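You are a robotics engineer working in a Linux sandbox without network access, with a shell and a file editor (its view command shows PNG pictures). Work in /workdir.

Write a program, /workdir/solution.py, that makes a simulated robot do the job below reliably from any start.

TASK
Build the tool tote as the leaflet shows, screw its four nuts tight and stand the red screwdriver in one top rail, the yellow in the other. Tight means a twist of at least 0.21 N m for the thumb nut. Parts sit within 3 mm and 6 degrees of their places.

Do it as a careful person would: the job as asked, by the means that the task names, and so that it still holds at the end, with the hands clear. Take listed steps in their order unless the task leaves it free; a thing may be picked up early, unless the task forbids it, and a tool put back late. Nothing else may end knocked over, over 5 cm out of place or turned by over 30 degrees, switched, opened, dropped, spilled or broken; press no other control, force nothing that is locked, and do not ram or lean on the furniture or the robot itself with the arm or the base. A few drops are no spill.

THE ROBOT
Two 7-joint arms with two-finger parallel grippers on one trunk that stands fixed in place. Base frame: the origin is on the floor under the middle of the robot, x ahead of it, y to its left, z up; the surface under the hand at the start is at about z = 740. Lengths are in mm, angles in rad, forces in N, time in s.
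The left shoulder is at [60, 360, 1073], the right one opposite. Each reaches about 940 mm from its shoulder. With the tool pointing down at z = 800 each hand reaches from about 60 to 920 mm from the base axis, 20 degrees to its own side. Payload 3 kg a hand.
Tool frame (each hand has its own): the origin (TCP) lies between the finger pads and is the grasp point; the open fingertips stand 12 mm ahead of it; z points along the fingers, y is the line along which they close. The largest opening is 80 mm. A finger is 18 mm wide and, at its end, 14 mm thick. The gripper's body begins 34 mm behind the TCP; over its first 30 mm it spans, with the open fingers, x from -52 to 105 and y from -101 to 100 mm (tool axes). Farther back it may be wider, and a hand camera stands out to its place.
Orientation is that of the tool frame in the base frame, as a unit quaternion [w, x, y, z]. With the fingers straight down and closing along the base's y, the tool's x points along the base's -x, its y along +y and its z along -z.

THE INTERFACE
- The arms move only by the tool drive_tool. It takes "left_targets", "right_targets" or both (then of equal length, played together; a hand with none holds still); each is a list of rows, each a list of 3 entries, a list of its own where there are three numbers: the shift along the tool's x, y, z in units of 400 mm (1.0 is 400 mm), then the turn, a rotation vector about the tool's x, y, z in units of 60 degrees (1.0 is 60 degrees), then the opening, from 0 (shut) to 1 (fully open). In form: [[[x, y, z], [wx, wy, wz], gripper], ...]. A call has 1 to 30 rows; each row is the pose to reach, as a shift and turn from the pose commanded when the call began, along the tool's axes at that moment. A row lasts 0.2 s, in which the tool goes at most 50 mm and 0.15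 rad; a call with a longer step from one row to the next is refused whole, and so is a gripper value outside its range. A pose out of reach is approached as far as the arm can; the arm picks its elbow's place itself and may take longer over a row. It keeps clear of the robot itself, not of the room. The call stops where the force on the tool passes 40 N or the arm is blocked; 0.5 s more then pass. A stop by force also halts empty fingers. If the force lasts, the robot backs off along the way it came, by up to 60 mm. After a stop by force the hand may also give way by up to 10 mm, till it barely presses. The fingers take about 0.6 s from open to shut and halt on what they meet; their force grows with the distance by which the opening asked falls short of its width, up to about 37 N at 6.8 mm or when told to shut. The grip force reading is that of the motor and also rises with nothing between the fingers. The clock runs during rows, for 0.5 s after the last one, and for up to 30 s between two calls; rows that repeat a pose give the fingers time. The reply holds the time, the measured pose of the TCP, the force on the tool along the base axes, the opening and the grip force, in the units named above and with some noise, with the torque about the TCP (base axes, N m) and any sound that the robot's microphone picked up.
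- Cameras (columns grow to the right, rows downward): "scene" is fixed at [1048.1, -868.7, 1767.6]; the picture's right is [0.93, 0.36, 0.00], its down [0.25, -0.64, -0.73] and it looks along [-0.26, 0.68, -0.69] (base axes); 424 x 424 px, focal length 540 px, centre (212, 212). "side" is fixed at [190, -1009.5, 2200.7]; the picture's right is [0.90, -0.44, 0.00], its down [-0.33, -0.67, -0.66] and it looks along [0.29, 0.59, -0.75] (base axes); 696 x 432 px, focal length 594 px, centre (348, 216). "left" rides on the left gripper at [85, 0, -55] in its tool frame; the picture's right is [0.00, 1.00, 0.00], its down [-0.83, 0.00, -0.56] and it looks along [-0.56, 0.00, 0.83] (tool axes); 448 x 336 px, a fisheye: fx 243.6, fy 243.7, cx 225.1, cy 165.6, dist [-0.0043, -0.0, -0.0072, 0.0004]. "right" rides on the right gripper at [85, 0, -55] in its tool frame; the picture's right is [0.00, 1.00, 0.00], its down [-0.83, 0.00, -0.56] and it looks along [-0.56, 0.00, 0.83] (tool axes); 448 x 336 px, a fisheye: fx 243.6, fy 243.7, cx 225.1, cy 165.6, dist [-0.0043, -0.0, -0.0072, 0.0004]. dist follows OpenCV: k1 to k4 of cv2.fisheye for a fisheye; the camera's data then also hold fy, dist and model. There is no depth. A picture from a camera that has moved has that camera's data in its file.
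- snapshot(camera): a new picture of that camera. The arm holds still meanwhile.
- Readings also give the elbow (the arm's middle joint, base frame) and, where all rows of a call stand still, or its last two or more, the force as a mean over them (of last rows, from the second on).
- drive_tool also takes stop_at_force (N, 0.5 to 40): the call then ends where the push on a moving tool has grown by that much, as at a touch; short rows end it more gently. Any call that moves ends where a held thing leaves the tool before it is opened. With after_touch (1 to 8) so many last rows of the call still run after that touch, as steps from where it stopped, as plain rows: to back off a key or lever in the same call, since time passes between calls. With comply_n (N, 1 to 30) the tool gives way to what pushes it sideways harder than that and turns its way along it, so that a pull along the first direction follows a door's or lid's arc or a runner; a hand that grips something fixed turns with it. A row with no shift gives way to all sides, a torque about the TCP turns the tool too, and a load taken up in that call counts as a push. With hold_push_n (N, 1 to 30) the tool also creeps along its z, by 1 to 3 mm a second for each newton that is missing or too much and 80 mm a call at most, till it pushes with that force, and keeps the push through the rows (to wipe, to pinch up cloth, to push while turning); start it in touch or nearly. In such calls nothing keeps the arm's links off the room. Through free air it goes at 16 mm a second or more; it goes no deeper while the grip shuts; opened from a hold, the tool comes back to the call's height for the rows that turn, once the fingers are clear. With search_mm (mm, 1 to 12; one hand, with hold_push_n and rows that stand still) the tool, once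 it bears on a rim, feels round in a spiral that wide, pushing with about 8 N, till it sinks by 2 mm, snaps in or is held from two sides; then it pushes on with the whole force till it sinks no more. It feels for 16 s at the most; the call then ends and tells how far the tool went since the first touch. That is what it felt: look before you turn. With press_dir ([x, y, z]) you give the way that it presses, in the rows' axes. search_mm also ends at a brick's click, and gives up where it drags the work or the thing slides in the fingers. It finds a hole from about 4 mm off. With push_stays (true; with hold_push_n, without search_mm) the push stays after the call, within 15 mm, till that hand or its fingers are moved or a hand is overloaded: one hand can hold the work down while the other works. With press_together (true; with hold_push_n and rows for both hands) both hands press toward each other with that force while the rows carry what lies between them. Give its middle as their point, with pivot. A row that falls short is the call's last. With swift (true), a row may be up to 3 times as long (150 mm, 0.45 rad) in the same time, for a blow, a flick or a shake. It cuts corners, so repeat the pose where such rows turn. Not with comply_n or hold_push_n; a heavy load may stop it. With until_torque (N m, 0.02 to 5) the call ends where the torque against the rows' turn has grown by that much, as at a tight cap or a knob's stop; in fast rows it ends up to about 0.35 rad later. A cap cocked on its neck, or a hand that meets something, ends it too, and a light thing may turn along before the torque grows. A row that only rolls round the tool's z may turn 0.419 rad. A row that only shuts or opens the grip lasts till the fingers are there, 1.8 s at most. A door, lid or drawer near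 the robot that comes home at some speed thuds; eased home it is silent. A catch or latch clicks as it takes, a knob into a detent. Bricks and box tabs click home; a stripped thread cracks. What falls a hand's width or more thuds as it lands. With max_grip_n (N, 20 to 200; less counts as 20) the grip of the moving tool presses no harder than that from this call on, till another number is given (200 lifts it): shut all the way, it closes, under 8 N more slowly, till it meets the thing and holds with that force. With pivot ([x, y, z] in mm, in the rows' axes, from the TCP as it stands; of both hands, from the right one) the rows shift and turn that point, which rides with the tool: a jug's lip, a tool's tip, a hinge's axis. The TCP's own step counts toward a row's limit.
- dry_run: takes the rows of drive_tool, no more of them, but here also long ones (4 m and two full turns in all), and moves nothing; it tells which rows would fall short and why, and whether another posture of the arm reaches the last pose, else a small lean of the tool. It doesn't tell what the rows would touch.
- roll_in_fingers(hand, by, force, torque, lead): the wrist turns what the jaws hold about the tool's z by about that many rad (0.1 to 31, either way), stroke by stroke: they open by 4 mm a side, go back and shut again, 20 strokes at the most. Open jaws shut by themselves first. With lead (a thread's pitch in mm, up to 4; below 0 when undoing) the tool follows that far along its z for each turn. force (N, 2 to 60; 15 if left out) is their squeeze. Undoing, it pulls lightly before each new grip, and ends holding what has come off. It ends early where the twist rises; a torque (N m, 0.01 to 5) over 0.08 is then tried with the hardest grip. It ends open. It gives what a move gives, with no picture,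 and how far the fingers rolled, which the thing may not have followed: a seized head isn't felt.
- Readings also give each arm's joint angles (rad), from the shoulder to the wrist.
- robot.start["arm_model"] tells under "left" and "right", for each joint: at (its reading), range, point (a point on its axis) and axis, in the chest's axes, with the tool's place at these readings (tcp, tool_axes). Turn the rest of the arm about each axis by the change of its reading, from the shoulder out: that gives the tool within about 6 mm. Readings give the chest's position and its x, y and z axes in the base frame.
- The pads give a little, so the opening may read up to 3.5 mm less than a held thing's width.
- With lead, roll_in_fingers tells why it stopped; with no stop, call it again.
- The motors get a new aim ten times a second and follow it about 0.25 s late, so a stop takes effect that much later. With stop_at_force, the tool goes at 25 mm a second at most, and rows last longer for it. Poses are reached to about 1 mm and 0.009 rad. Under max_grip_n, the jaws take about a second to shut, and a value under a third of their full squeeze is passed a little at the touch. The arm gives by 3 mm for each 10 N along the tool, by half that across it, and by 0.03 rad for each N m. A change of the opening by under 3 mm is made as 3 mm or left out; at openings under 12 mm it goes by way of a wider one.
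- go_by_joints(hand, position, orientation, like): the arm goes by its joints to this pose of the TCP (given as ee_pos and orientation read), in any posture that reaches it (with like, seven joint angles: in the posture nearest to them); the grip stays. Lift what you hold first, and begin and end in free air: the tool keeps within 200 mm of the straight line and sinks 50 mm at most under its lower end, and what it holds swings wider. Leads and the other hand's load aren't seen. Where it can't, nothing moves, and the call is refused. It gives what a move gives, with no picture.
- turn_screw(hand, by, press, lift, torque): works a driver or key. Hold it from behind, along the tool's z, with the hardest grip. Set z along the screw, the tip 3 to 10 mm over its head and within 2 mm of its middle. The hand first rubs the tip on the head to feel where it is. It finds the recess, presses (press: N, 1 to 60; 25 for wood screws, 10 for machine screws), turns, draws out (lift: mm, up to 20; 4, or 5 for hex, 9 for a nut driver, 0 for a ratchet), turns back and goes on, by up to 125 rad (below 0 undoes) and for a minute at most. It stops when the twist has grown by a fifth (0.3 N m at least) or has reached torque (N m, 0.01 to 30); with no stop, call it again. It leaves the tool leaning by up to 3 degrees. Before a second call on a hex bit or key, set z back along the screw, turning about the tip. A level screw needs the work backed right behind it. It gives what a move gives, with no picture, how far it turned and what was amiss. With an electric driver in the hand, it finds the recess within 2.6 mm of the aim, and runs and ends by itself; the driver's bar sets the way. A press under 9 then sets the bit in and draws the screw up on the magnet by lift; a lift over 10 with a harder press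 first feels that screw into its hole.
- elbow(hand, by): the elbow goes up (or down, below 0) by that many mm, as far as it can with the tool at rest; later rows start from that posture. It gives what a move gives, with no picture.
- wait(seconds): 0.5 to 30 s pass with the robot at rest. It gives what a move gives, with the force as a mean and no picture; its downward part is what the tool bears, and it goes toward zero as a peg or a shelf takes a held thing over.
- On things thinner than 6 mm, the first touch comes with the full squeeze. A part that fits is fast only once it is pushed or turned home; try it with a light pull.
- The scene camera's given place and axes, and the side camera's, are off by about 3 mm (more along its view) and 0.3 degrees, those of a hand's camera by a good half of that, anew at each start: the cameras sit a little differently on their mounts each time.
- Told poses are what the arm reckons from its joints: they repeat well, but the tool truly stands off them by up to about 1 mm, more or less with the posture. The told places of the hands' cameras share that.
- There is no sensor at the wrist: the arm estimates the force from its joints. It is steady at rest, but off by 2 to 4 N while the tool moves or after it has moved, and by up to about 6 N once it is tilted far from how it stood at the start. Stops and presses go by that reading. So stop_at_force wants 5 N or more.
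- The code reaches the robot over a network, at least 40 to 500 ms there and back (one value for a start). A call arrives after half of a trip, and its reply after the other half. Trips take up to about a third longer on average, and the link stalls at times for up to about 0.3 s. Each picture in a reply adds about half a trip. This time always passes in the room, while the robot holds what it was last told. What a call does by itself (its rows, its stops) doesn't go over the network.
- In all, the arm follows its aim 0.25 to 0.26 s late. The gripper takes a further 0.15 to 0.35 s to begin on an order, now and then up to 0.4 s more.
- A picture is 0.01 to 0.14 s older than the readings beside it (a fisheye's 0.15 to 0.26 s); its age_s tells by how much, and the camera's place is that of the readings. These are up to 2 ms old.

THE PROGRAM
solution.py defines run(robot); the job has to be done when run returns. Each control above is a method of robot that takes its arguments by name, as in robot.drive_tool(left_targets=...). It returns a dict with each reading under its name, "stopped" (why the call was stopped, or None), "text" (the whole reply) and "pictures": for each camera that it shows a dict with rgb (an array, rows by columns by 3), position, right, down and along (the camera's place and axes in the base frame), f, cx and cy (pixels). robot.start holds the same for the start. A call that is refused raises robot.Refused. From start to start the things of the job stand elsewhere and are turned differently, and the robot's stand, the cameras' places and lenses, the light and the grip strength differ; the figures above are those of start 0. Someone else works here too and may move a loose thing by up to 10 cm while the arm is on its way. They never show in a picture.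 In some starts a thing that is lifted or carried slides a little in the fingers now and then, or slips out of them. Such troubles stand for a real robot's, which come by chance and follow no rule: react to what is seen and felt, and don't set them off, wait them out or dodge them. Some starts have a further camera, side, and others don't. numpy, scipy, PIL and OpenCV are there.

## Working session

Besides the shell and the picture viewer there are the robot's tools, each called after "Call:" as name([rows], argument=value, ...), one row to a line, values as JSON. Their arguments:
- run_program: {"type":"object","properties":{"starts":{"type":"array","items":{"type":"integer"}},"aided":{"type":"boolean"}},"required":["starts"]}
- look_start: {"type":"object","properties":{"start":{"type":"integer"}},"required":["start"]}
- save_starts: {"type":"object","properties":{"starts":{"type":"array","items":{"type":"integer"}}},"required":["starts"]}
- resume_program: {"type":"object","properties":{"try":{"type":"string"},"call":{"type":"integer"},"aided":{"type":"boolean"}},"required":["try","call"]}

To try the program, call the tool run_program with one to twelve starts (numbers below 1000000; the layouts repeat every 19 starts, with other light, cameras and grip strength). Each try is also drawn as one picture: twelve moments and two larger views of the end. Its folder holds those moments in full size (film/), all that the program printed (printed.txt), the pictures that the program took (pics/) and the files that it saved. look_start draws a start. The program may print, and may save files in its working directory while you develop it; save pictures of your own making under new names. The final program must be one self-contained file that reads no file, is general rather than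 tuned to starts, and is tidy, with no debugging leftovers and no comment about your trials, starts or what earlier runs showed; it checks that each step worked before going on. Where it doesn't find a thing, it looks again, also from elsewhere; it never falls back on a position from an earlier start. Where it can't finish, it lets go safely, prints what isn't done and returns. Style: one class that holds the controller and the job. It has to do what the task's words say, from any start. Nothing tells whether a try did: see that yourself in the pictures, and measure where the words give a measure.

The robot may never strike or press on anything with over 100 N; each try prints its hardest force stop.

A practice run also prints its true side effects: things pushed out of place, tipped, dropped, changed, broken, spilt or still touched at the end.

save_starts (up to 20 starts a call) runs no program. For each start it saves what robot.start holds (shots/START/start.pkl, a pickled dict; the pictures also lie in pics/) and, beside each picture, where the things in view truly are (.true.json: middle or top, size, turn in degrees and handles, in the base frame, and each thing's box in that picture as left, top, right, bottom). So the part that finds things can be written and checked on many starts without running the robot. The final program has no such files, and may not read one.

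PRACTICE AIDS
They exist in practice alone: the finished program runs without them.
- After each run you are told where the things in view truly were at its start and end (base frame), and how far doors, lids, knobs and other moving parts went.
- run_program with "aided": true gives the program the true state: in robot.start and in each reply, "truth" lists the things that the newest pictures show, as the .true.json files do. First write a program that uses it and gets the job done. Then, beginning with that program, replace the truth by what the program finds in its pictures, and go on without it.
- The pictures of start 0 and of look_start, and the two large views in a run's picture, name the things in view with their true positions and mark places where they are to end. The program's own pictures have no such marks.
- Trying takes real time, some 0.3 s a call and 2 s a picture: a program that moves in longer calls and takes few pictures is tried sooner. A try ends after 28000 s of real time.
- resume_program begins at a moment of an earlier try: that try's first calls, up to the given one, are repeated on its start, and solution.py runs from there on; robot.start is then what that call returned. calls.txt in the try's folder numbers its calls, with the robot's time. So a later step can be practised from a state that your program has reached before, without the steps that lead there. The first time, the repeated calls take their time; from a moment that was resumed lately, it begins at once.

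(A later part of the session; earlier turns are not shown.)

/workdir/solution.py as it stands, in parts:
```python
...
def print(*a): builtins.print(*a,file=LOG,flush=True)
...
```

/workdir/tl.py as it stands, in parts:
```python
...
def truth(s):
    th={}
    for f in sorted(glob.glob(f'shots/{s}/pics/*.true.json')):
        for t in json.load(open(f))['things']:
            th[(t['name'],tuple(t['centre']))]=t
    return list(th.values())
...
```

View /workdir/v/a.png

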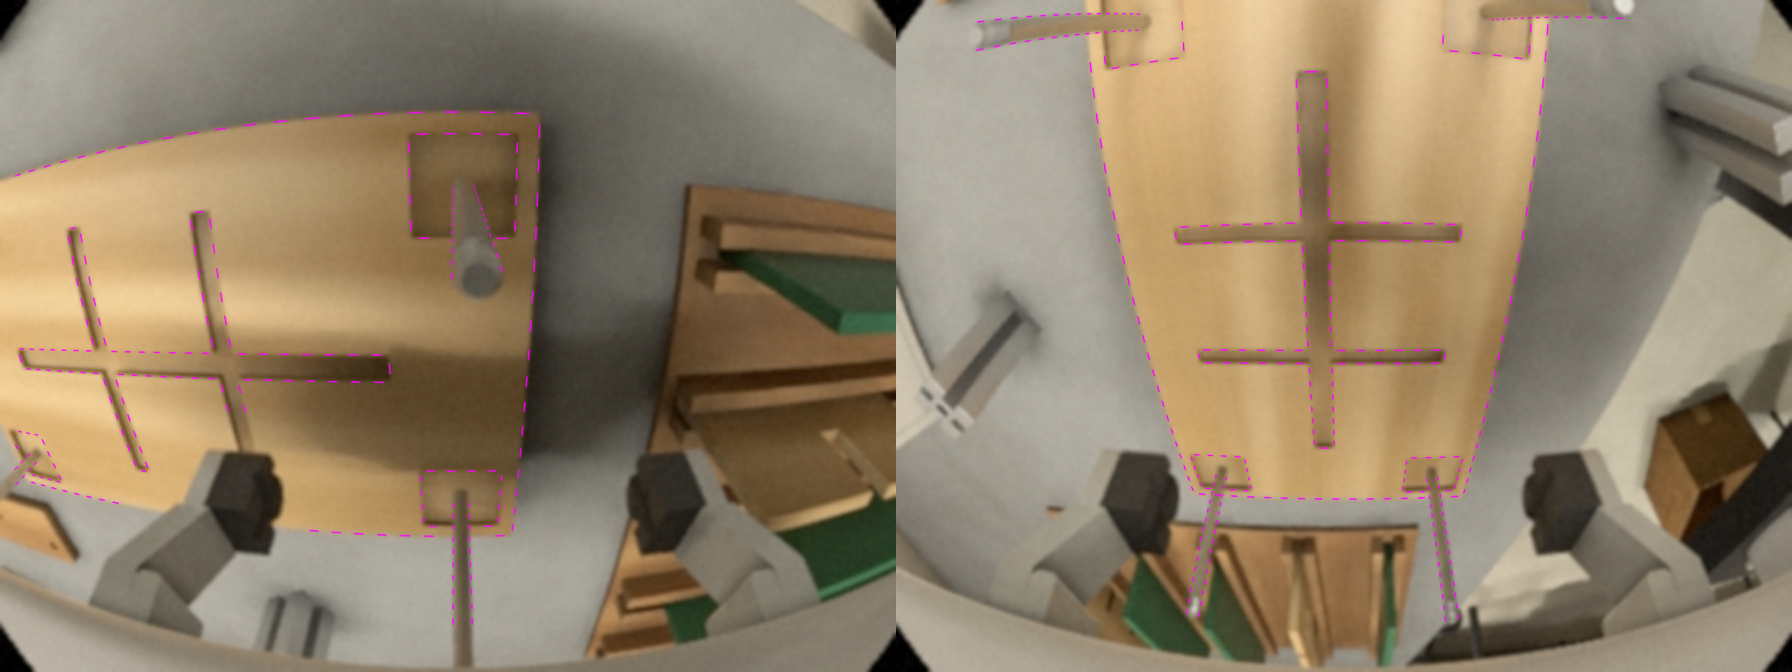

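```bash
cd /workdir && ls -la . src && cat src/10_geometry.py src/20_parts.py
```

```text
.:
total 68
drwxr-xr-x  8 agent agent 4096 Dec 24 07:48 .
drwxr-xr-x 22 root  root  4096 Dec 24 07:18 ..
-rw-r--r--  1 agent agent 2290 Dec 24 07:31 base.txt
-rw-r--r--  1 agent agent 1487 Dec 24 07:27 cam.py
-rw-r--r--  1 agent agent 1225 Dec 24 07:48 off.py
drwxr-xr-x  2 agent agent 4096 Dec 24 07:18 pics
-rw-r--r--  1 agent agent 1178 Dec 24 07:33 rect.py
drwxr-xr-x 24 agent agent 4096 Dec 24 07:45 runs
-rw-r--r--  1 agent agent  512 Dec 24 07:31 sh.py
drwxr-xr-x 21 agent agent 4096 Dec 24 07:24 shots
-rw-r--r--  1 agent agent 3400 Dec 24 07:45 solution.py
drwxr-xr-x  2 agent agent 4096 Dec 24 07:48 src
drwxr-xr-x  3 agent agent 4096 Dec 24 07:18 start0
-rw-r--r--  1 agent agent  790 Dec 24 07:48 t.py
-rw-r--r--  1 agent agent  316 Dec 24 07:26 tl.py
drwxr-xr-x  2 agent agent 4096 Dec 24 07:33 v

src:
total 28
drwxr-xr-x 2 agent agent 4096 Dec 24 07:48 .
drwxr-xr-x 8 agent agent 4096 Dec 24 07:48 ..
-rw-r--r-- 1 agent agent 6411 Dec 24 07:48 10_geometry.py
-rw-r--r-- 1 agent agent 3033 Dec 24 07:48 20_parts.py
-rw-r--r-- 1 agent agent 7430 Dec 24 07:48 30_vision.py
"""Build the tool tote of the leaflet with two arms and their hand cameras.

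Lengths are in mm and angles in degrees unless named otherwise. A pose is a 4 x 4 matrix.
Parts are found in plan views made from the hand cameras' pictures; their exact poses come from
fitting the edges of small solid models to the pictures.
"""
import itertools
from collections import namedtuple
from types import SimpleNamespace

import cv2
import numpy as np
from scipy.spatial.transform import Rotation

# ---------------------------------------------------------------- poses

UP = np.array([0.0, 0.0, 1.0])


def pose(x=0.0, y=0.0, z=0.0, yaw=0.0):
    c, s = np.cos(np.radians(yaw)), np.sin(np.radians(yaw))
    return np.array([[c, -s, 0, x], [s, c, 0, y], [0, 0, 1, z], [0, 0, 0, 1.0]])


def twist(x):
    """The pose for a shift and a rotation vector, six numbers in all."""
    T = np.eye(4)
    T[:3, :3] = cv2.Rodrigues(np.radians(np.asarray(x[3:6], float)))[0]
    T[:3, 3] = x[:3]
    return T


def untwist(T):
    return np.r_[T[:3, 3], Rotation.from_matrix(T[:3, :3]).as_rotvec(degrees=True)]


def inv(T):
    out = np.eye(4)
    out[:3, :3] = T[:3, :3].T
    out[:3, 3] = -T[:3, :3].T @ T[:3, 3]
    return out


def carry(T, points):
    return np.asarray(points, float) @ T[:3, :3].T + T[:3, 3]


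def raised(T, dz):
    return pose(z=dz) @ T


def yaw_of(T):
    return np.degrees(np.arctan2(T[1, 0], T[0, 0]))


def tilt_of(T):
    return np.degrees(np.arccos(np.clip(T[2, 2], -1, 1)))


def wrap(angle, period=360.0):
    return (angle + period / 2) % period - period / 2


def apart(A, B):
    return float(np.hypot(*(A[:2, 3] - B[:2, 3])))


def unit(v):
    return v / (np.linalg.norm(v, axis=-1, keepdims=True) + 1e-12)


def tool(point, yaw=0.0, lean=0.0, roll=0.0):
    """A tool pose. At yaw 0 the camera is on the robot's side; lean points the fingers away from it."""
    return pose(*point, yaw) @ twist([0, 0, 0, roll, 0, 0]) @ twist([0, 0, 0, 0, 180 - lean, 0])


# ---------------------------------------------------------------- solid models

# edges: short straight pieces (n, 2, 3); boxes: corners (n, 2, 3); rounds: upright (x, y, r, z0, z1)
Shape = namedtuple("Shape", "edges boxes rounds")


def box(x0, x1, y0, y1, z0, z1):
    return [[x0, y0, z0], [x1, y1, z1]]


def line(a, b, step):
    a, b = np.array(a, float), np.array(b, float)
    cuts = np.linspace(a, b, max(1, int(round(np.linalg.norm(b - a) / step))) + 1)
    return [[p, q] for p, q in zip(cuts, cuts[1:])]


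def outline(corners, z, step):
    return [e for a, b in zip(corners, corners[1:] + corners[:1]) for e in line([*a, z], [*b, z], step)]


def circle(x, y, z, r, n):
    a = np.linspace(0, 2 * np.pi, n + 1)
    r = r * (1 + 1 / np.cos(np.pi / n)) / 2
    ring = np.c_[x + r * np.cos(a), y + r * np.sin(a), np.full(n + 1, z)]
    return [[p, q] for p, q in zip(ring, ring[1:])]


def solid(boxes=(), step=None, edges=(), rounds=()):
    """A shape made of boxes and cylinders; with step, the boxes' true edges are added to the given ones."""
    boxes = np.array(boxes, float).reshape(-1, 2, 3)
    edges = list(edges)
    for axis in range(3 if step else 0):
        u, v = [a for a in range(3) if a != axis]
        stops = np.unique(boxes[:, :, axis])
        probes = np.zeros((4, 3))
        probes[:, [u, v]] = 0.05 * np.array([[1, 1], [1, -1], [-1, 1], [-1, -1]])
        for a, b, (lo, hi) in itertools.product(np.unique(boxes[:, :, u]), np.unique(boxes[:, :, v]),
                                                zip(stops, stops[1:])):
            ends = np.zeros((2, 3))
            ends[:, u], ends[:, v], ends[:, axis] = a, b, (lo, hi)
            near = (ends.mean(0) + probes)[:, None]
            if ((near > boxes[:, 0]) & (near < boxes[:, 1])).all(2).any(1).sum() % 2:
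                edges += line(*ends, step)
    return Shape(np.array(edges, float).reshape(-1, 2, 3), boxes, np.array(rounds, float).reshape(-1, 5))


def merged(placed):
    """One shape from (shape, pose) pairs whose poses are turned by quarter turns only."""
    rounds = [np.r_[carry(T, [*r[:2], 0])[:2], r[2], r[3:] + T[2, 3]] for s, T in placed for r in s.rounds]
    return Shape(np.concatenate([carry(T, s.edges) for s, T in placed]),
                 np.concatenate([np.sort(carry(T, s.boxes), 1) for s, T in placed]),
                 np.array(rounds).reshape(-1, 5))


def distance(shape, points):
    """How far each point is from the shape; 0 inside it."""
    p = points[:, None]
    gap = np.maximum(np.maximum(shape.boxes[:, 0] - p, p - shape.boxes[:, 1]), 0)
    best = np.sqrt((gap ** 2).sum(2)).min(1, initial=1e6)
    for x, y, r, z0, z1 in shape.rounds:
        side = np.maximum(np.hypot(points[:, 0] - x, points[:, 1] - y) - r, 0)
        best = np.minimum(best, np.hypot(side, np.maximum(np.maximum(z0 - points[:, 2], points[:, 2] - z1), 0)))
    return best


def screened(shape, eye, points, grow):
    """Which points the shape, grown by a margin, hides from the eye."""
    ray = points - eye
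    ray = np.where(np.abs(ray) < 1e-6, 1e-6, ray)
    a = (shape.boxes[:, 0] - grow - eye) / ray[:, None]
    b = (shape.boxes[:, 1] + grow - eye) / ray[:, None]
    enter, leave = np.minimum(a, b).max(2), np.maximum(a, b).min(2)
    hit = ((enter < leave) & (enter < 1) & (leave > 0)).any(1)
    flat = (ray[:, :2] ** 2).sum(1)
    for x, y, r, z0, z1 in shape.rounds:
        off = eye[:2] - (x, y)
        mid = -(ray[:, :2] @ off) / flat
        room = mid ** 2 - (off @ off - (r + grow) ** 2) / flat
        half = np.sqrt(np.maximum(room, 0))
        a, b = (z0 - grow - eye[2]) / ray[:, 2], (z1 + grow - eye[2]) / ray[:, 2]
        enter, leave = np.maximum(mid - half, np.minimum(a, b)), np.minimum(mid + half, np.maximum(a, b))
        hit |= (room > 0) & (enter < leave) & (enter < 1) & (leave > 0)
    return hit


def skin(shape, step):
    """Points all over the shape's surface."""
    points = []
    for lo, hi in shape.boxes:
        axes = [np.linspace(a, b, int(np.ceil((b - a) / step)) + 1) for a, b in zip(lo, hi)]
        grid = np.stack(np.meshgrid(*axes), -1).reshape(-1, 3)
        points.append(grid[((grid == lo) | (grid == hi)).any(1)])
    for x, y, r, z0, z1 in shape.rounds:
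        for z in np.linspace(z0, z1, int(np.ceil((z1 - z0) / step)) + 1):
            points.append(np.array(circle(x, y, z, r, max(6, int(6.3 * r / step))))[:, 0])
    return np.concatenate(points)


# ---------------------------------------------------------------- the parts
# Each part's origin is in the middle of its underside, with x along its length.

TABLE = 740.0                   # first guess of the table's height; the floor's fit refines it
DECK, SUNK, RIM, ROD_TOP = 16.0, 12.0, 86.0, 107.0      # heights over the table in the built tote
RODS = [(115.0, 60.0), (-115.0, 60.0), (-115.0, -60.0), (115.0, -60.0)]
NUT_R, NUT_H = 13.0, 12.0


def floor_shape():
    cuts = [(90.7, 5.2), (33.7, 5.2), (33.7, 56.2), (26.3, 56.2), (26.3, 5.2)]
    half = cuts + [(-x, y) for x, y in cuts[::-1]]
    edges = outline(half + [(-x, -y) for x, y in half], DECK, 8)
    edges += outline([(137, 82), (-137, 82), (-137, -82), (137, -82)], DECK, 10)
    for x, y in RODS:
        edges += outline([(x + a, y + b) for a, b in 15.6 * np.array([(1, 1), (-1, 1), (-1, -1), (1, -1)])], DECK, 8)
    return solid([box(-137, 137, -82, 82, 0, DECK)], None, edges, [(x, y, 3, DECK, ROD_TOP) for x, y in RODS])


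def post_shape():
    corners = [box(*sorted((4 * a, 15 * a)), *sorted((4 * b, 15 * b)), 0, 74) for a in (1, -1) for b in (1, -1)]
    return solid(corners + [box(-7, 7, -7, 7, 0, 74)], 6, circle(0, 0, 74, 3.75, 8) + circle(0, 0, 0, 3.75, 8))


def board_shape(thickness, panels):
    return solid([box(x0, x1, -thickness / 2, thickness / 2, z0, z1) for x0, x1, z0, z1 in panels], 7)


def rail_shape():
    holes = [e for x, y, r in ((60, 11, 4), (-60, 11, 4), (0, -5, 3.75)) for e in circle(x, y, 10, r, 10)]
    return solid([box(-75, 75, -26, 26, 0, 10)], 8, holes)


def nut_shape():
    rims = circle(0, 0, NUT_H, NUT_R, 20) + circle(0, 0, 0, NUT_R, 20) + circle(0, 0, NUT_H, 3, 6)
    return solid(edges=rims, rounds=[(0, 0, NUT_R, 0, NUT_H)])


def driver_shape():
    return solid(rounds=[(0, 0, 3, 0, 57), (0, 0, 12, 57, 64), (0, 0, 10, 64, 84), (0, 0, 13.3, 84, 124),
                         (0, 0, 9, 124, 134)])


SHAPES = {
    "floor": floor_shape(),
    "post": post_shape(),
    "long": board_shape(6, [(-107, 107, 0, 70)]),
    "short": board_shape(6, [(-52, 52, 0, 70)]),
    "divider": board_shape(6, [(-55.5, -5.5, 0, 73.5), (5.5, 55.5, 0, 73.5), (-55.5, 55.5, 0, 36.5)]),
    "handle": board_shape(9, [(-90, -34, 0, 73.5), (34, 90, 0, 73.5), (-26, 26, 0, 73.5), (-72, 72, 37, 100),
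                              (-60, -43, 90, 148), (43, 60, 90, 148), (-60, 60, 129, 148)]),
    "rail": rail_shape(),
    "nut": nut_shape(),
    "driver": driver_shape(),
}

# ---------------------------------------------------------------- the hand, in the tool frame

LENS = np.array([85.0, 0.0, -55.0])


def hand_shape(opening):
    boxes = [box(-24, 24, -102, 102, -66, -34), box(-31, 31, -102, 102, -112, -66), box(-52, -24, -17, 17, -81, -45)]
    for side in (1, -1):
        for x, inner, outer, z0, z1 in ((9, 0, 14, -6, 12), (10, 6, 21, -20, -6), (11, 8, 26, -34, -20)):
            boxes.append(box(-x, x, *sorted((side * (opening / 2 + inner), side * (opening / 2 + outer))), z0, z1))
    return solid(boxes)
```

```bash
cd /workdir && cat src/30_vision.py off.py base.txt tl.py sh.py
```

```text
# ---------------------------------------------------------------- pictures and edge fits

def make_view(picture, opening, mount):
    """A hand camera's picture with its pose; mount corrects the pose that came with it."""
    told = np.eye(4)
    told[:3, :3] = np.array([picture["right"], picture["down"], picture["along"]], float).T
    told[:3, 3] = picture["position"]
    return SimpleNamespace(rgb=cv2.GaussianBlur(np.asarray(picture["rgb"], np.float32), (0, 0), 0.6),
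                           told=told, pose=told @ mount, hand=hand_shape(opening), tool=None,
                           focal=np.array([picture["f"], picture["fy"]]), dist=np.array(picture["dist"], float),
                           centre=np.array([picture["cx"], picture["cy"]]))


def pixels(view, q):
    """Where points given in the camera's frame lie in its fisheye picture."""
    r = np.hypot(q[..., 0], q[..., 1]) + 1e-9
    t = np.arctan2(r, q[..., 2])
    k, t2 = view.dist, t * t
    bent = t * (1 + t2 * (k[0] + t2 * (k[1] + t2 * (k[2] + t2 * k[3]))))
    return view.centre + view.focal * q[..., :2] * (bent / r)[..., None]


def in_picture(view, uv, margin=4):
    h, w = view.rgb.shape[:2]
    return ((uv > margin) & (uv < (w - 1 - margin, h - 1 - margin))).all(-1) & \
        (np.linalg.norm(uv - view.centre, axis=-1) < 252 - margin)


def colours(view, uv):
    uv = uv.astype(np.float32)
    flat = uv.reshape(len(uv), -1, 2)
    return cv2.remap(view.rgb, flat, None, cv2.INTER_CUBIC, borderMode=cv2.BORDER_REPLICATE).reshape(*uv.shape[:-1], 3)


def seen_edges(view, shape, T, screens):
    """The edge pieces that the view shows of a shape at T; all poses are in the camera's frame."""
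    eye = inv(T)[:3, 3]
    edges = [shape.edges]
    for x, y, r, z0, z1 in shape.rounds:
        to_eye = eye[:2] - (x, y)
        if np.hypot(*to_eye) > r:
            for side in (1, -1):
                a = np.arctan2(to_eye[1], to_eye[0]) + side * np.arccos(r / np.hypot(*to_eye))
                foot = (x + r * np.cos(a), y + r * np.sin(a))
                edges.append(np.array(line([*foot, z0], [*foot, z1], 6)))
    edges = np.concatenate(edges)
    uv = pixels(view, carry(T, edges))
    edges = edges[in_picture(view, uv).all(1) & (np.linalg.norm(uv[:, 1] - uv[:, 0], axis=1) > 1)]
    for other, place, grow in [(shape, T, -0.15)] + screens:
        local = inv(place) @ T
        inner = edges[:, :1] + (edges[:, 1:] - edges[:, :1]) * np.array([[0.1], [0.9]])
        hidden = screened(other, inv(place)[:3, 3], carry(local, inner).reshape(-1, 3), grow)
        edges = edges[~hidden.reshape(-1, 2).any(1)]
    return edges


def edge_profiles(terms, x, sigma, span):
    """Edge strength across each edge piece, every half pixel, and how the piece moves with x."""
    offsets = np.arange(-2 * span - 1, 2 * span + 2) / 2
    strength, slopes = [], []
    for view, shape, place, screens in terms:
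        T = place(x)
        edges = seen_edges(view, shape, T, screens)
        if not len(edges):
            continue
        middle = edges.mean(1)
        run = pixels(view, carry(T, edges[:, :1] + (edges[:, 1:] - edges[:, :1]) * np.linspace(.15, .85, 5)[:, None]))
        across = unit(run[:, -1] - run[:, 0])[:, ::-1] * (1, -1)
        profile = colours(view, run[:, :, None] + offsets[:, None] * across[:, None, None]).mean(1)
        step = np.linalg.norm(profile[:, 2:] - profile[:, :-2], axis=2)
        strength.append(step / np.sqrt(profile.mean((1, 2)).clip(0) + 20)[:, None])
        slope = np.zeros((len(edges), len(x)))
        for i in np.flatnonzero(sigma):
            moved = pixels(view, carry(place(x + 0.01 * np.eye(len(x))[i]), middle))
            slope[:, i] = 100 * ((moved - run[:, 2]) * across).sum(1)
        slopes.append(slope)
    if not strength:
        return np.zeros((0, len(offsets) - 2)), np.zeros((0, len(x)))
    return np.concatenate(strength), np.concatenate(slopes)


def best_shift(strength, slopes, sigma):
    """The change of the parameters that puts most edge pieces on edges of the picture."""
    rng = np.random.default_rng(0)
    worth = (strength ** 2 / (strength ** 2 + 1)).astype(np.float32)
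    last = worth.shape[1] - 1
    rows = np.arange(len(worth))[:, None]
    speed = np.sqrt((slopes ** 2).mean(0)) + 1e-6
    trials = rng.normal(size=(2000, len(sigma))) * sigma
    for blur in (2.0, 1.0, 0.5, 0.3):
        soft = cv2.GaussianBlur(worth, (0, 0), 2 * blur, sigmaY=1e-3)
        at = np.clip(np.rint(2 * slopes @ trials.T + last / 2), 0, last).astype(int)
        score = soft[rows, at].mean(0) - 0.002 * ((trials / (sigma + 1e-9)) ** 2).sum(1)
        best = trials[np.argsort(-score)[:40]]
        spread = np.minimum(0.5 * sigma, 0.8 * blur / speed)
        trials = np.r_[best, np.repeat(best, 25, 0) + rng.normal(size=(1000, len(sigma))) * spread]
    return best[0]


def align(terms, sigma):
    """Fit parameters of prior spread sigma so that model edges lie on picture edges.

    A term is (view, shape, place, screens), where place(x) is the shape's pose in the camera's frame.
    Gives the parameters, the share of edge pieces that were found, and the spread that is left.
    """
    sigma = np.array(sigma, float)
    x = np.zeros(len(sigma))
    prior = np.diag(1 / (sigma ** 2 + 1e-10))
    strength, slopes = edge_profiles(terms, x, sigma, 1)
    if len(strength) < 6:
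        return x, 0.0, sigma
    span = int(np.clip(2.5 * np.percentile(np.linalg.norm(slopes * sigma, axis=1), 90), 3, 40))
    for size, share in ((span, 1.0), (4, min(1.0, 1.5 / span))):
        strength, slopes = edge_profiles(terms, x, sigma, size)
        if len(strength):
            x = x + best_shift(strength, slopes, sigma * share)
    for width in (1.2, 0.8, 0.6):
        strength, slopes = edge_profiles(terms, x, sigma, 3)
        if len(strength) < 6:
            return x, 0.0, sigma
        left, mid, right = strength[:, :-2], strength[:, 1:-1], strength[:, 2:]
        offset = np.arange(-5, 6) / 2 + 0.25 * (left - right) / np.minimum(left + right - 2 * mid, -1e-6)
        peak = np.where((mid >= left) & (mid > right), mid, 0)
        pick = np.arange(len(peak)), np.argmax(peak * np.exp(-np.minimum((offset / (2 * width)) ** 2, 50)), 1)
        offset, peak = np.where(peak[pick] > 0, offset[pick], 9), peak[pick]
        change = np.zeros(len(x))
        for _ in range(6):
            miss = offset - slopes @ change
            weight = peak ** 2 / (peak ** 2 + 1) / (1 + (miss / width) ** 2) ** 2 / 0.5 ** 2
            normal = slopes.T @ (slopes * weight[:, None]) + prior
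            change = np.linalg.solve(normal, slopes.T @ (weight * offset) - prior @ x)
        x = x + change
    found = (np.abs(miss) < 0.8) * peak ** 2 / (peak ** 2 + 0.25)
    return x, float(found.mean()), np.sqrt(np.diag(np.linalg.inv(normal)))


def screens_for(view, others):
    """The view's own hand and the other (shape, pose) pairs as things that hide, in the camera's frame."""
    to_camera = inv(view.pose)
    return [(view.hand, to_camera @ view.tool, 2.0)] + [(shape, to_camera @ T, 0.8) for shape, T in others]


def fit(shape, T, views, sigma, others=()):
    """Refine the pose T of a shape that stands still; sigma is along and about its own axes."""
    terms = [(v, shape, lambda x, A=inv(v.pose) @ T: A @ twist(x), screens_for(v, others)) for v in views]
    x, quality, spread = align(terms, sigma)
    return T @ twist(x), quality, spread


import glob,pickle,json,sys,time
exec(''.join(open(f).read() for f in sorted(glob.glob('/workdir/src/*.py'))))
from tl import truth,start
def svrun(s): return f'runs/{"004" if s<10 else "005"}_start{s}'
CAM_IN_TOOL=np.eye(4); CAM_IN_TOOL[:3,:3]=np.array([[0,1,0],[-.8272,0,-.5618],[-.5618,0,.8272]]).T; CAM_IN_TOOL[:3,3]=(85,0,-55)
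def oldview(run,n,mount=np.eye(4)):
    p,l=pickle.load(open(f'{run}/{n}.pkl','rb'))
    v=make_view(p,79.9,mount); v.tool=v.told@inv(CAM_IN_TOOL); return v
def tpose(t,dyaw=0): return pose(t['centre'][0],t['centre'][1],t['foot_top_z'][0],t['yaw']+dyaw)
def draw(v,items,sc=3,others=(),gamma=.8):
    im=cv2.resize((255*(v.rgb[:,:,::-1].clip(0,255)/255)**gamma).astype(np.uint8),None,fx=sc,fy=sc,interpolation=cv2.INTER_CUBIC)
    for i,(shape,T) in enumerate(items):
        A=inv(v.pose)@T
        e=seen_edges(v,shape,A,screens_for(v,list(others)+[it for j,it in enumerate(items) if j!=i]))
        for a,b in pixels(v,carry(A,e)):
            a,b=a+.3*(b-a),a+.7*(b-a)
            cv2.line(im,tuple(np.rint(((a+.5)*sc-.5)*16).astype(int)),tuple(np.rint(((b+.5)*sc-.5)*16).astype(int)),(255,0,255),1,cv2.LINE_AA,4)
    return im
np.set_printoptions(precision=2,suppress=True,linewidth=170)
import numpy as np, cv2, pickle, time
from scipy.spatial.transform import Rotation as Rot
def quat2R(q): return Rot.from_quat([q[1],q[2],q[3],q[0]]).as_matrix()
def R2quat(R):
    q=Rot.from_matrix(R).as_quat(); return [q[3],q[0],q[1],q[2]]
def down(yaw=0.,pitch=0.):
    R0=np.array([[-1,0,0],[0,1,0],[0,0,-1.]])
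    return Rot.from_euler('z',yaw,degrees=True).as_matrix()@Rot.from_euler('y',-pitch,degrees=True).as_matrix()@R0
class B:
    def __init__(s,robot):
        s.r=robot; s.last=robot.start; s.g={'left':1.,'right':1.}; s.n=0
    def pose(s,h): return np.array(s.last[h+'_ee_pos']),quat2R(s.last[h+'_orientation'])
    def rows(s,h,p,R,g=None,step=45,astep=0.14):
        p0,R0=s.pose(h); d=R0.T@(np.array(p,float)-p0); w=Rot.from_matrix(R0.T@R).as_rotvec()
        n=int(max(1,np.ceil(np.linalg.norm(d)/step),np.ceil(np.linalg.norm(w)/astep)))
        g=s.g[h] if g is None else g
        return [[list(d*i/n/400),list(w*i/n/(np.pi/3)),g] for i in range(1,n+1)]
    def move(s,h,p,R,g=None,step=45,**kw):
        rows=s.rows(h,p,R,g,step)
        if g is not None: s.g[h]=g
        s.last=s.r.drive_tool(**{h+'_targets':rows[:30]},**kw)
        if len(rows)>30 and not s.last['stopped']: return s.move(h,p,R,g,step,**kw)
        return s.last
    def snap(s,c,name=None):
        r=s.r.snapshot(camera=c); p=r['pictures'][c]
        if name: pickle.dump((p,{k:v for k,v in s.last.items() if k not in('pictures',)}),open(name+'.pkl','wb'))
        return p
    def goto(s,h,p,yaw,pitch=0,g=None,**kw):
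        """yaw/pitch interpolated so that long turns go the intended way"""
        y0,p0=s.yp.get(h,(0,0)); P0,_=s.pose(h); p=np.array(p,float)
        n=int(max(1,np.ceil(abs(yaw-y0)/90)))
        for i in range(1,n+1):
            r=s.move(h,P0+(p-P0)*i/n,down(y0+(yaw-y0)*i/n,p0+(pitch-p0)*i/n),g,**kw)
        s.yp[h]=(yaw,pitch)
        e=np.array(r[h+'_ee_pos'])-p
        print(h,p.round(1),yaw,pitch,'err',e.round(1),r['stopped'],'F',r[h+'_wrist_force'],'w',r[h+'_gripper_width'],r[h+'_grip_force'],'t',r['time_s'],[l for l in r['text'].split('\n') if 'reach' in l or 'sound' in l or 'hear' in l])
        return r
    yp={}
    def camto(s,h,pc,yaw,pitch,name,g=None):
        s.goto(h,np.array(pc)-down(yaw,pitch)@np.array([85,0,-55.]),yaw,pitch,g); s.snap(h,name)
import json,glob,pickle,numpy as np
def truth(s):
    th={}
    for f in sorted(glob.glob(f'shots/{s}/pics/*.true.json')):
        for t in json.load(open(f))['things']:
            th[(t['name'],tuple(t['centre']))]=t
    return list(th.values())
def start(s): return pickle.load(open(f'shots/{s}/start.pkl','rb'))
import pickle,cv2,sys,glob,numpy as np
def lastrun(): return sorted(glob.glob('runs/*'))[-1]
def load(n,run=None): return pickle.load(open(f'{run or lastrun()}/{n}.pkl','rb'))
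if __name__=='__main__':
    sc=float(sys.argv[1]); ncol=int(sys.argv[2])
    ims=[cv2.resize(load(n)[0]['rgb'][:,:,::-1],None,fx=sc,fy=sc,interpolation=cv2.INTER_CUBIC) for n in sys.argv[3:]]
    while len(ims)%ncol: ims.append(ims[0]*0)
    cv2.imwrite('v/a.png',np.vstack([np.hstack(ims[i:i+ncol]) for i in range(0,len(ims),ncol)]))
```

View /workdir/start0/pics/000_scene.png

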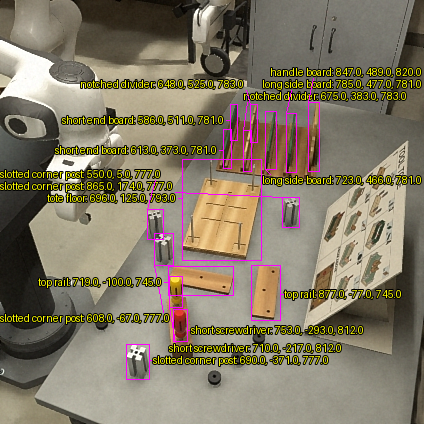

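View /workdir/start0/pics/000_side.png

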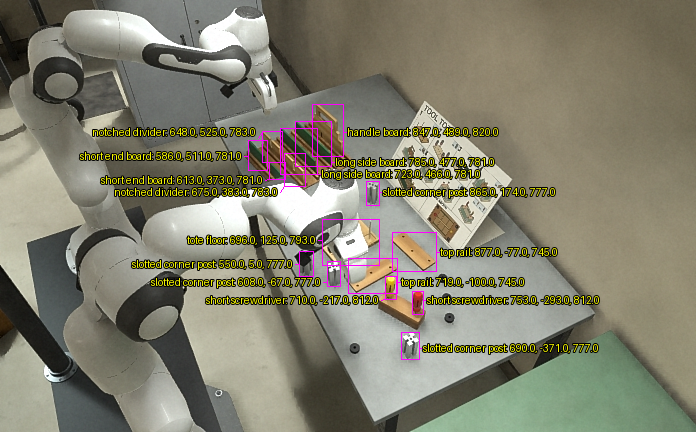

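```bash
cd /workdir && cat t.py solution.py && python -c "
from tl import *
for s in range(19):
    print(s,end=': ')
    for t in truth(s):
        n=t['name']
        if any(k in n for k in ('floor','post','rail','screwdriver','handle')): print(n[:9].replace(' ','_'),t['centre'][:2],t.get('yaw'),end='; ')
    print()
" | tr -d '[]' | sed 's/\.0//g'
```

```text
from off import *
R='runs/003_start0'
V=[oldview(R,f'floor{i}') for i in range(6)]
T0=pose(696,125,740,-81)
for v in V:
    t=time.time(); T,q,s=fit(SHAPES['floor'],T0,[v],[3,3,3,.3,.3,1]); print(untwist(inv(T0)@T),round(q,2),s,round(time.time()-t,2))
terms=[(v,SHAPES['floor'],lambda x,v=v: inv(v.told@twist(x[:6]))@T0@twist(x[6:]),screens_for(v,[])) for v in V]
x,q,s=align(terms,[2,2,2,.2,.2,.2,2,2,2,0,0,1]); print(x,q,s)
for v in V: v.pose=v.told@twist(x[:6])
T1=T0@twist(x[6:])
for v in V:
    T,q,s=fit(SHAPES['floor'],T1,[v],[3,3,3,.3,.3,1]); print(untwist(inv(T1)@T),round(q,2))
cv2.imwrite('v/a.png',np.hstack([draw(V[3],[(SHAPES['floor'],fit(SHAPES['floor'],T1,[V[3]],[3,3,3,.3,.3,1])[0])],2),draw(V[5],[(SHAPES['floor'],fit(SHAPES['floor'],T1,[V[5]],[3,3,3,.3,.3,1])[0])],2)]))
import numpy as np, cv2, pickle, time
from scipy.spatial.transform import Rotation as Rot
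def quat2R(q): return Rot.from_quat([q[1],q[2],q[3],q[0]]).as_matrix()
def R2quat(R):
    q=Rot.from_matrix(R).as_quat(); return [q[3],q[0],q[1],q[2]]
def down(yaw=0.,pitch=0.):
    R0=np.array([[-1,0,0],[0,1,0],[0,0,-1.]])
    return Rot.from_euler('z',yaw,degrees=True).as_matrix()@Rot.from_euler('y',-pitch,degrees=True).as_matrix()@R0
class B:
    def __init__(s,robot):
        s.r=robot; s.last=robot.start; s.g={'left':1.,'right':1.}; s.n=0
    def pose(s,h): return np.array(s.last[h+'_ee_pos']),quat2R(s.last[h+'_orientation'])
    def rows(s,h,p,R,g=None,step=45,astep=0.14):
        p0,R0=s.pose(h); d=R0.T@(np.array(p,float)-p0); w=Rot.from_matrix(R0.T@R).as_rotvec()
        n=int(max(1,np.ceil(np.linalg.norm(d)/step),np.ceil(np.linalg.norm(w)/astep)))
        g=s.g[h] if g is None else g
        return [[list(d*i/n/400),list(w*i/n/(np.pi/3)),g] for i in range(1,n+1)]
    def move(s,h,p,R,g=None,step=45,**kw):
        rows=s.rows(h,p,R,g,step)
        if g is not None: s.g[h]=g
        s.last=s.r.drive_tool(**{h+'_targets':rows[:30]},**kw)
        if len(rows)>30 and not s.last['stopped']: return s.move(h,p,R,g,step,**kw)
        return s.last
    def snap(s,c,name=None):
        r=s.r.snapshot(camera=c); p=r['pictures'][c]
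        if name: pickle.dump((p,{k:v for k,v in s.last.items() if k not in('pictures',)}),open(name+'.pkl','wb'))
        return p
    def goto(s,h,p,yaw,pitch=0,g=None,**kw):
        """yaw/pitch interpolated so that long turns go the intended way"""
        y0,p0=s.yp.get(h,(0,0)); P0,_=s.pose(h); p=np.array(p,float)
        n=int(max(1,np.ceil(abs(yaw-y0)/90)))
        for i in range(1,n+1):
            r=s.move(h,P0+(p-P0)*i/n,down(y0+(yaw-y0)*i/n,p0+(pitch-p0)*i/n),g,**kw)
        s.yp[h]=(yaw,pitch)
        e=np.array(r[h+'_ee_pos'])-p
        print(h,p.round(1),yaw,pitch,'err',e.round(1),r['stopped'],'F',r[h+'_wrist_force'],'w',r[h+'_gripper_width'],r[h+'_grip_force'],'t',r['time_s'],[l for l in r['text'].split('\n') if 'reach' in l or 'sound' in l or 'hear' in l])
        return r
    yp={}
    def camto(s,h,pc,yaw,pitch,name,g=None):
        s.goto(h,np.array(pc)-down(yaw,pitch)@np.array([85,0,-55.]),yaw,pitch,g); s.snap(h,name)
import builtins
LOG=open('log.txt','w')
def print(*a): builtins.print(*a,file=LOG,flush=True)
def run(robot):
    b=B(robot)
    T={(t['name'],i):t for i,t in enumerate(robot.start['truth'])}
    print(robot.start['truth'][0])
    # one hand seen by the other
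    b.goto('left',[600,120,1100],0)
    b.goto('right',[600,-250,1150],90,0)
    b.goto('right',[600,-150,1180],90,50); b.snap('right','h0'); b.snap('left','h0l')
    b.goto('left',[600,120,1100],90); b.snap('right','h1'); b.snap('left','h1l')
    b.goto('left',[600,120,1100],-90); b.snap('right','h2'); b.snap('left','h2l')
    b.goto('left',[600,120,1100],-90,0,g=0.); b.goto('left',[600,120,1100],-90,0,g=0.); b.snap('right','h3'); b.snap('left','h3l')
    b.goto('left',[550,400,1050],0,0,g=1.)
    b.goto('right',[600,-250,1100],0,0)
    # drivers and a nut from the side
    b.camto('right',[600,-330,900],29,25,'sd0')
    b.camto('right',[570,-350,830],29,45,'sd1')
    b.goto('right',[600,-300,950],0,0)
    b.camto('right',[470,-290,790],0,20,'nut0')
    b.camto('right',[540,-290,860],0,-20,'nut1')
    b.goto('right',[600,-300,1000],0,0)
0: tote_floo 696, 125 -81; slotted_c 865, 174 -139; slotted_c 608, -67 81; slotted_c 690, -371 4; slotted_c 550, 5 -50; handle_bo 847, 489 -79; top_rail 719, -100 -82; short_scr 753, -293 -61; top_rail 877, -77 11; short_scr 710, -217 -61; 
1: tote_floo 730, 50 -90; slotted_c 873, -6 -22; slotted_c 588, -264 173; slotted_c 605, -75 81; slotted_c 824, -373 2; handle_bo 846, 340 -99; top_rail 757, -147 -87; short_scr 942, -349 -102; top_rail 779, -276 -93; short_scr 960, -264 -102; 
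2: tote_floo 815, 77 96; slotted_c 652, 104 80; slotted_c 610, 24 129; slotted_c 650, -73 -15; slotted_c 638, -421 25; handle_bo 832, 417 -81; top_rail 665, -166 90; short_scr 876, -301 -91; top_rail 719, -238 -91; short_scr 878, -213 -91; 
3: tote_floo 720, 44 175; slotted_c 552, -130 -17; slotted_c 801, -295 -92; slotted_c 884, -86 32; slotted_c 758, -88 106; handle_bo 848, 356 -92; top_rail 722, -150 91; short_scr 882, -384 -92; top_rail 746, -220 -89; short_scr 886, -296 -92; 
4: tote_floo 754, 63 11; slotted_c 576, -373 -108; slotted_c 716, -361 -43; slotted_c 604, -237 97; slotted_c 808, -94 13; handle_bo 861, 329 -99; top_rail 555, -51 -180; short_scr 858, -337 -100; top_rail 712, -220 -135; short_scr 874, -250 -100; 
5: tote_floo 790, 95 93; slotted_c 618, -79 -35; slotted_c 632, 31 164; slotted_c 637, -257 117; slotted_c 717, -250 -78; handle_bo 848, 429 -88; top_rail 762, -92 89; short_scr 889, -263 -97; top_rail 763, -172 -90; short_scr 899, -176 -97; 
6: tote_floo 669, 160 -178; slotted_c 603, -269 131; slotted_c 559, -106 -33; slotted_c 598, 20 -101; slotted_c 703, -263 159; handle_bo 841, 475 -104; top_rail 798, -27 117; short_scr 865, -224 -125; top_rail 686, -168 83; short_scr 915, -152 -125; 
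7: tote_floo 766, 2 -176; slotted_c 888, -260 -77; slotted_c 567, -380 25; slotted_c 655, -559 -123; slotted_c 587, -102 -49; handle_bo 842, 311 -76; top_rail 704, -251 79; short_scr 773, -507 -96; top_rail 714, -347 -93; short_scr 781, -420 -96; 
8: tote_floo 736, 52 -89; slotted_c 611, -176 -24; slotted_c 650, -284 -35; slotted_c 903, -133 110; slotted_c 618, -472 133; handle_bo 867, 399 -77; top_rail 744, -187 -103; short_scr 951, -326 -92; top_rail 906, -450 -88; short_scr 953, -238 -92; 
9: tote_floo 737, 170 -17; slotted_c 669, 13 -82; slotted_c 654, -226 -80; slotted_c 588, -165 -130; slotted_c 755, -360 58; handle_bo 839, 458 -98; top_rail 847, -51 87; short_scr 801, -287 -82; top_rail 667, -92 -94; short_scr 789, -201 -82; 
10: tote_floo 730, 150 -90; slotted_c 679, -78 157; slotted_c 638, -293 -124; slotted_c 736, -240 173; slotted_c 667, -224 103; handle_bo 889, 481 -85; top_rail 573, 215 -176; short_scr 831, -189 -104; top_rail 590, -141 170; short_scr 852, -104 -104; 
11: tote_floo 758, 44 176; slotted_c 577, -143 -82; slotted_c 662, -325 31; slotted_c 584, -85 176; slotted_c 726, -328 35; handle_bo 839, 367 -74; top_rail 757, -140 109; short_scr 861, -343 -114; top_rail 711, -242 -88; short_scr 896, -263 -114; 
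12: tote_floo 732, 120 -12; slotted_c 563, -350 36; slotted_c 879, -197 178; slotted_c 776, -472 -131; slotted_c 723, -360 -8; handle_bo 867, 383 -99; top_rail 701, -74 -73; short_scr 917, -366 -93; top_rail 772, -232 -91; short_scr 922, -278 -93; 
13: tote_floo 722, 66 -178; slotted_c 842, -368 -21; slotted_c 861, -72 2; slotted_c 590, -376 -169; slotted_c 782, -74 -127; handle_bo 844, 331 -94; top_rail 784, -169 95; short_scr 927, -315 -76; top_rail 719, -301 150; short_scr 906, -230 -76; 
14: tote_floo 788, -76 -101; slotted_c 574, 94 155; slotted_c 558, -257 177; slotted_c 617, -288 73; slotted_c 567, -376 168; handle_bo 862, 276 -101; top_rail 573, -54 12; short_scr 736, -452 -116; top_rail 803, -283 -84; short_scr 775, -373 -116; 
15: tote_floo 705, 18 -86; slotted_c 761, -348 -98; slotted_c 580, -133 -79; slotted_c 864, -149 -126; slotted_c 672, -407 -94; handle_bo 865, 369 -78; top_rail 735, -191 79; short_scr 929, -360 -96; top_rail 723, -282 -89; short_scr 939, -272 -96; 
16: tote_floo 705, 59 14; slotted_c 593, -344 -168; slotted_c 577, -216 -6; slotted_c 679, -443 164; slotted_c 618, -137 64; handle_bo 836, 352 -94; top_rail 749, -115 89; short_scr 929, -311 -90; top_rail 715, -250 145; short_scr 929, -223 -90; 
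17: tote_floo 721, 8 -179; slotted_c 707, -123 54; slotted_c 606, -451 -60; slotted_c 851, -151 -134; slotted_c 573, -181 145; handle_bo 855, 308 -85; top_rail 716, -205 85; short_scr 890, -399 -85; top_rail 700, -300 -89; short_scr 883, -312 -85; 
18: tote_floo 764, 81 173; slotted_c 581, 46 176; slotted_c 788, -73 67; slotted_c 579, -5 -82; slotted_c 622, -398 131; handle_bo 866, 375 -81; top_rail 733, -161 85; short_scr 776, -339 -73; top_rail 900, -382 -82; short_scr 750, -255 -73; 
```

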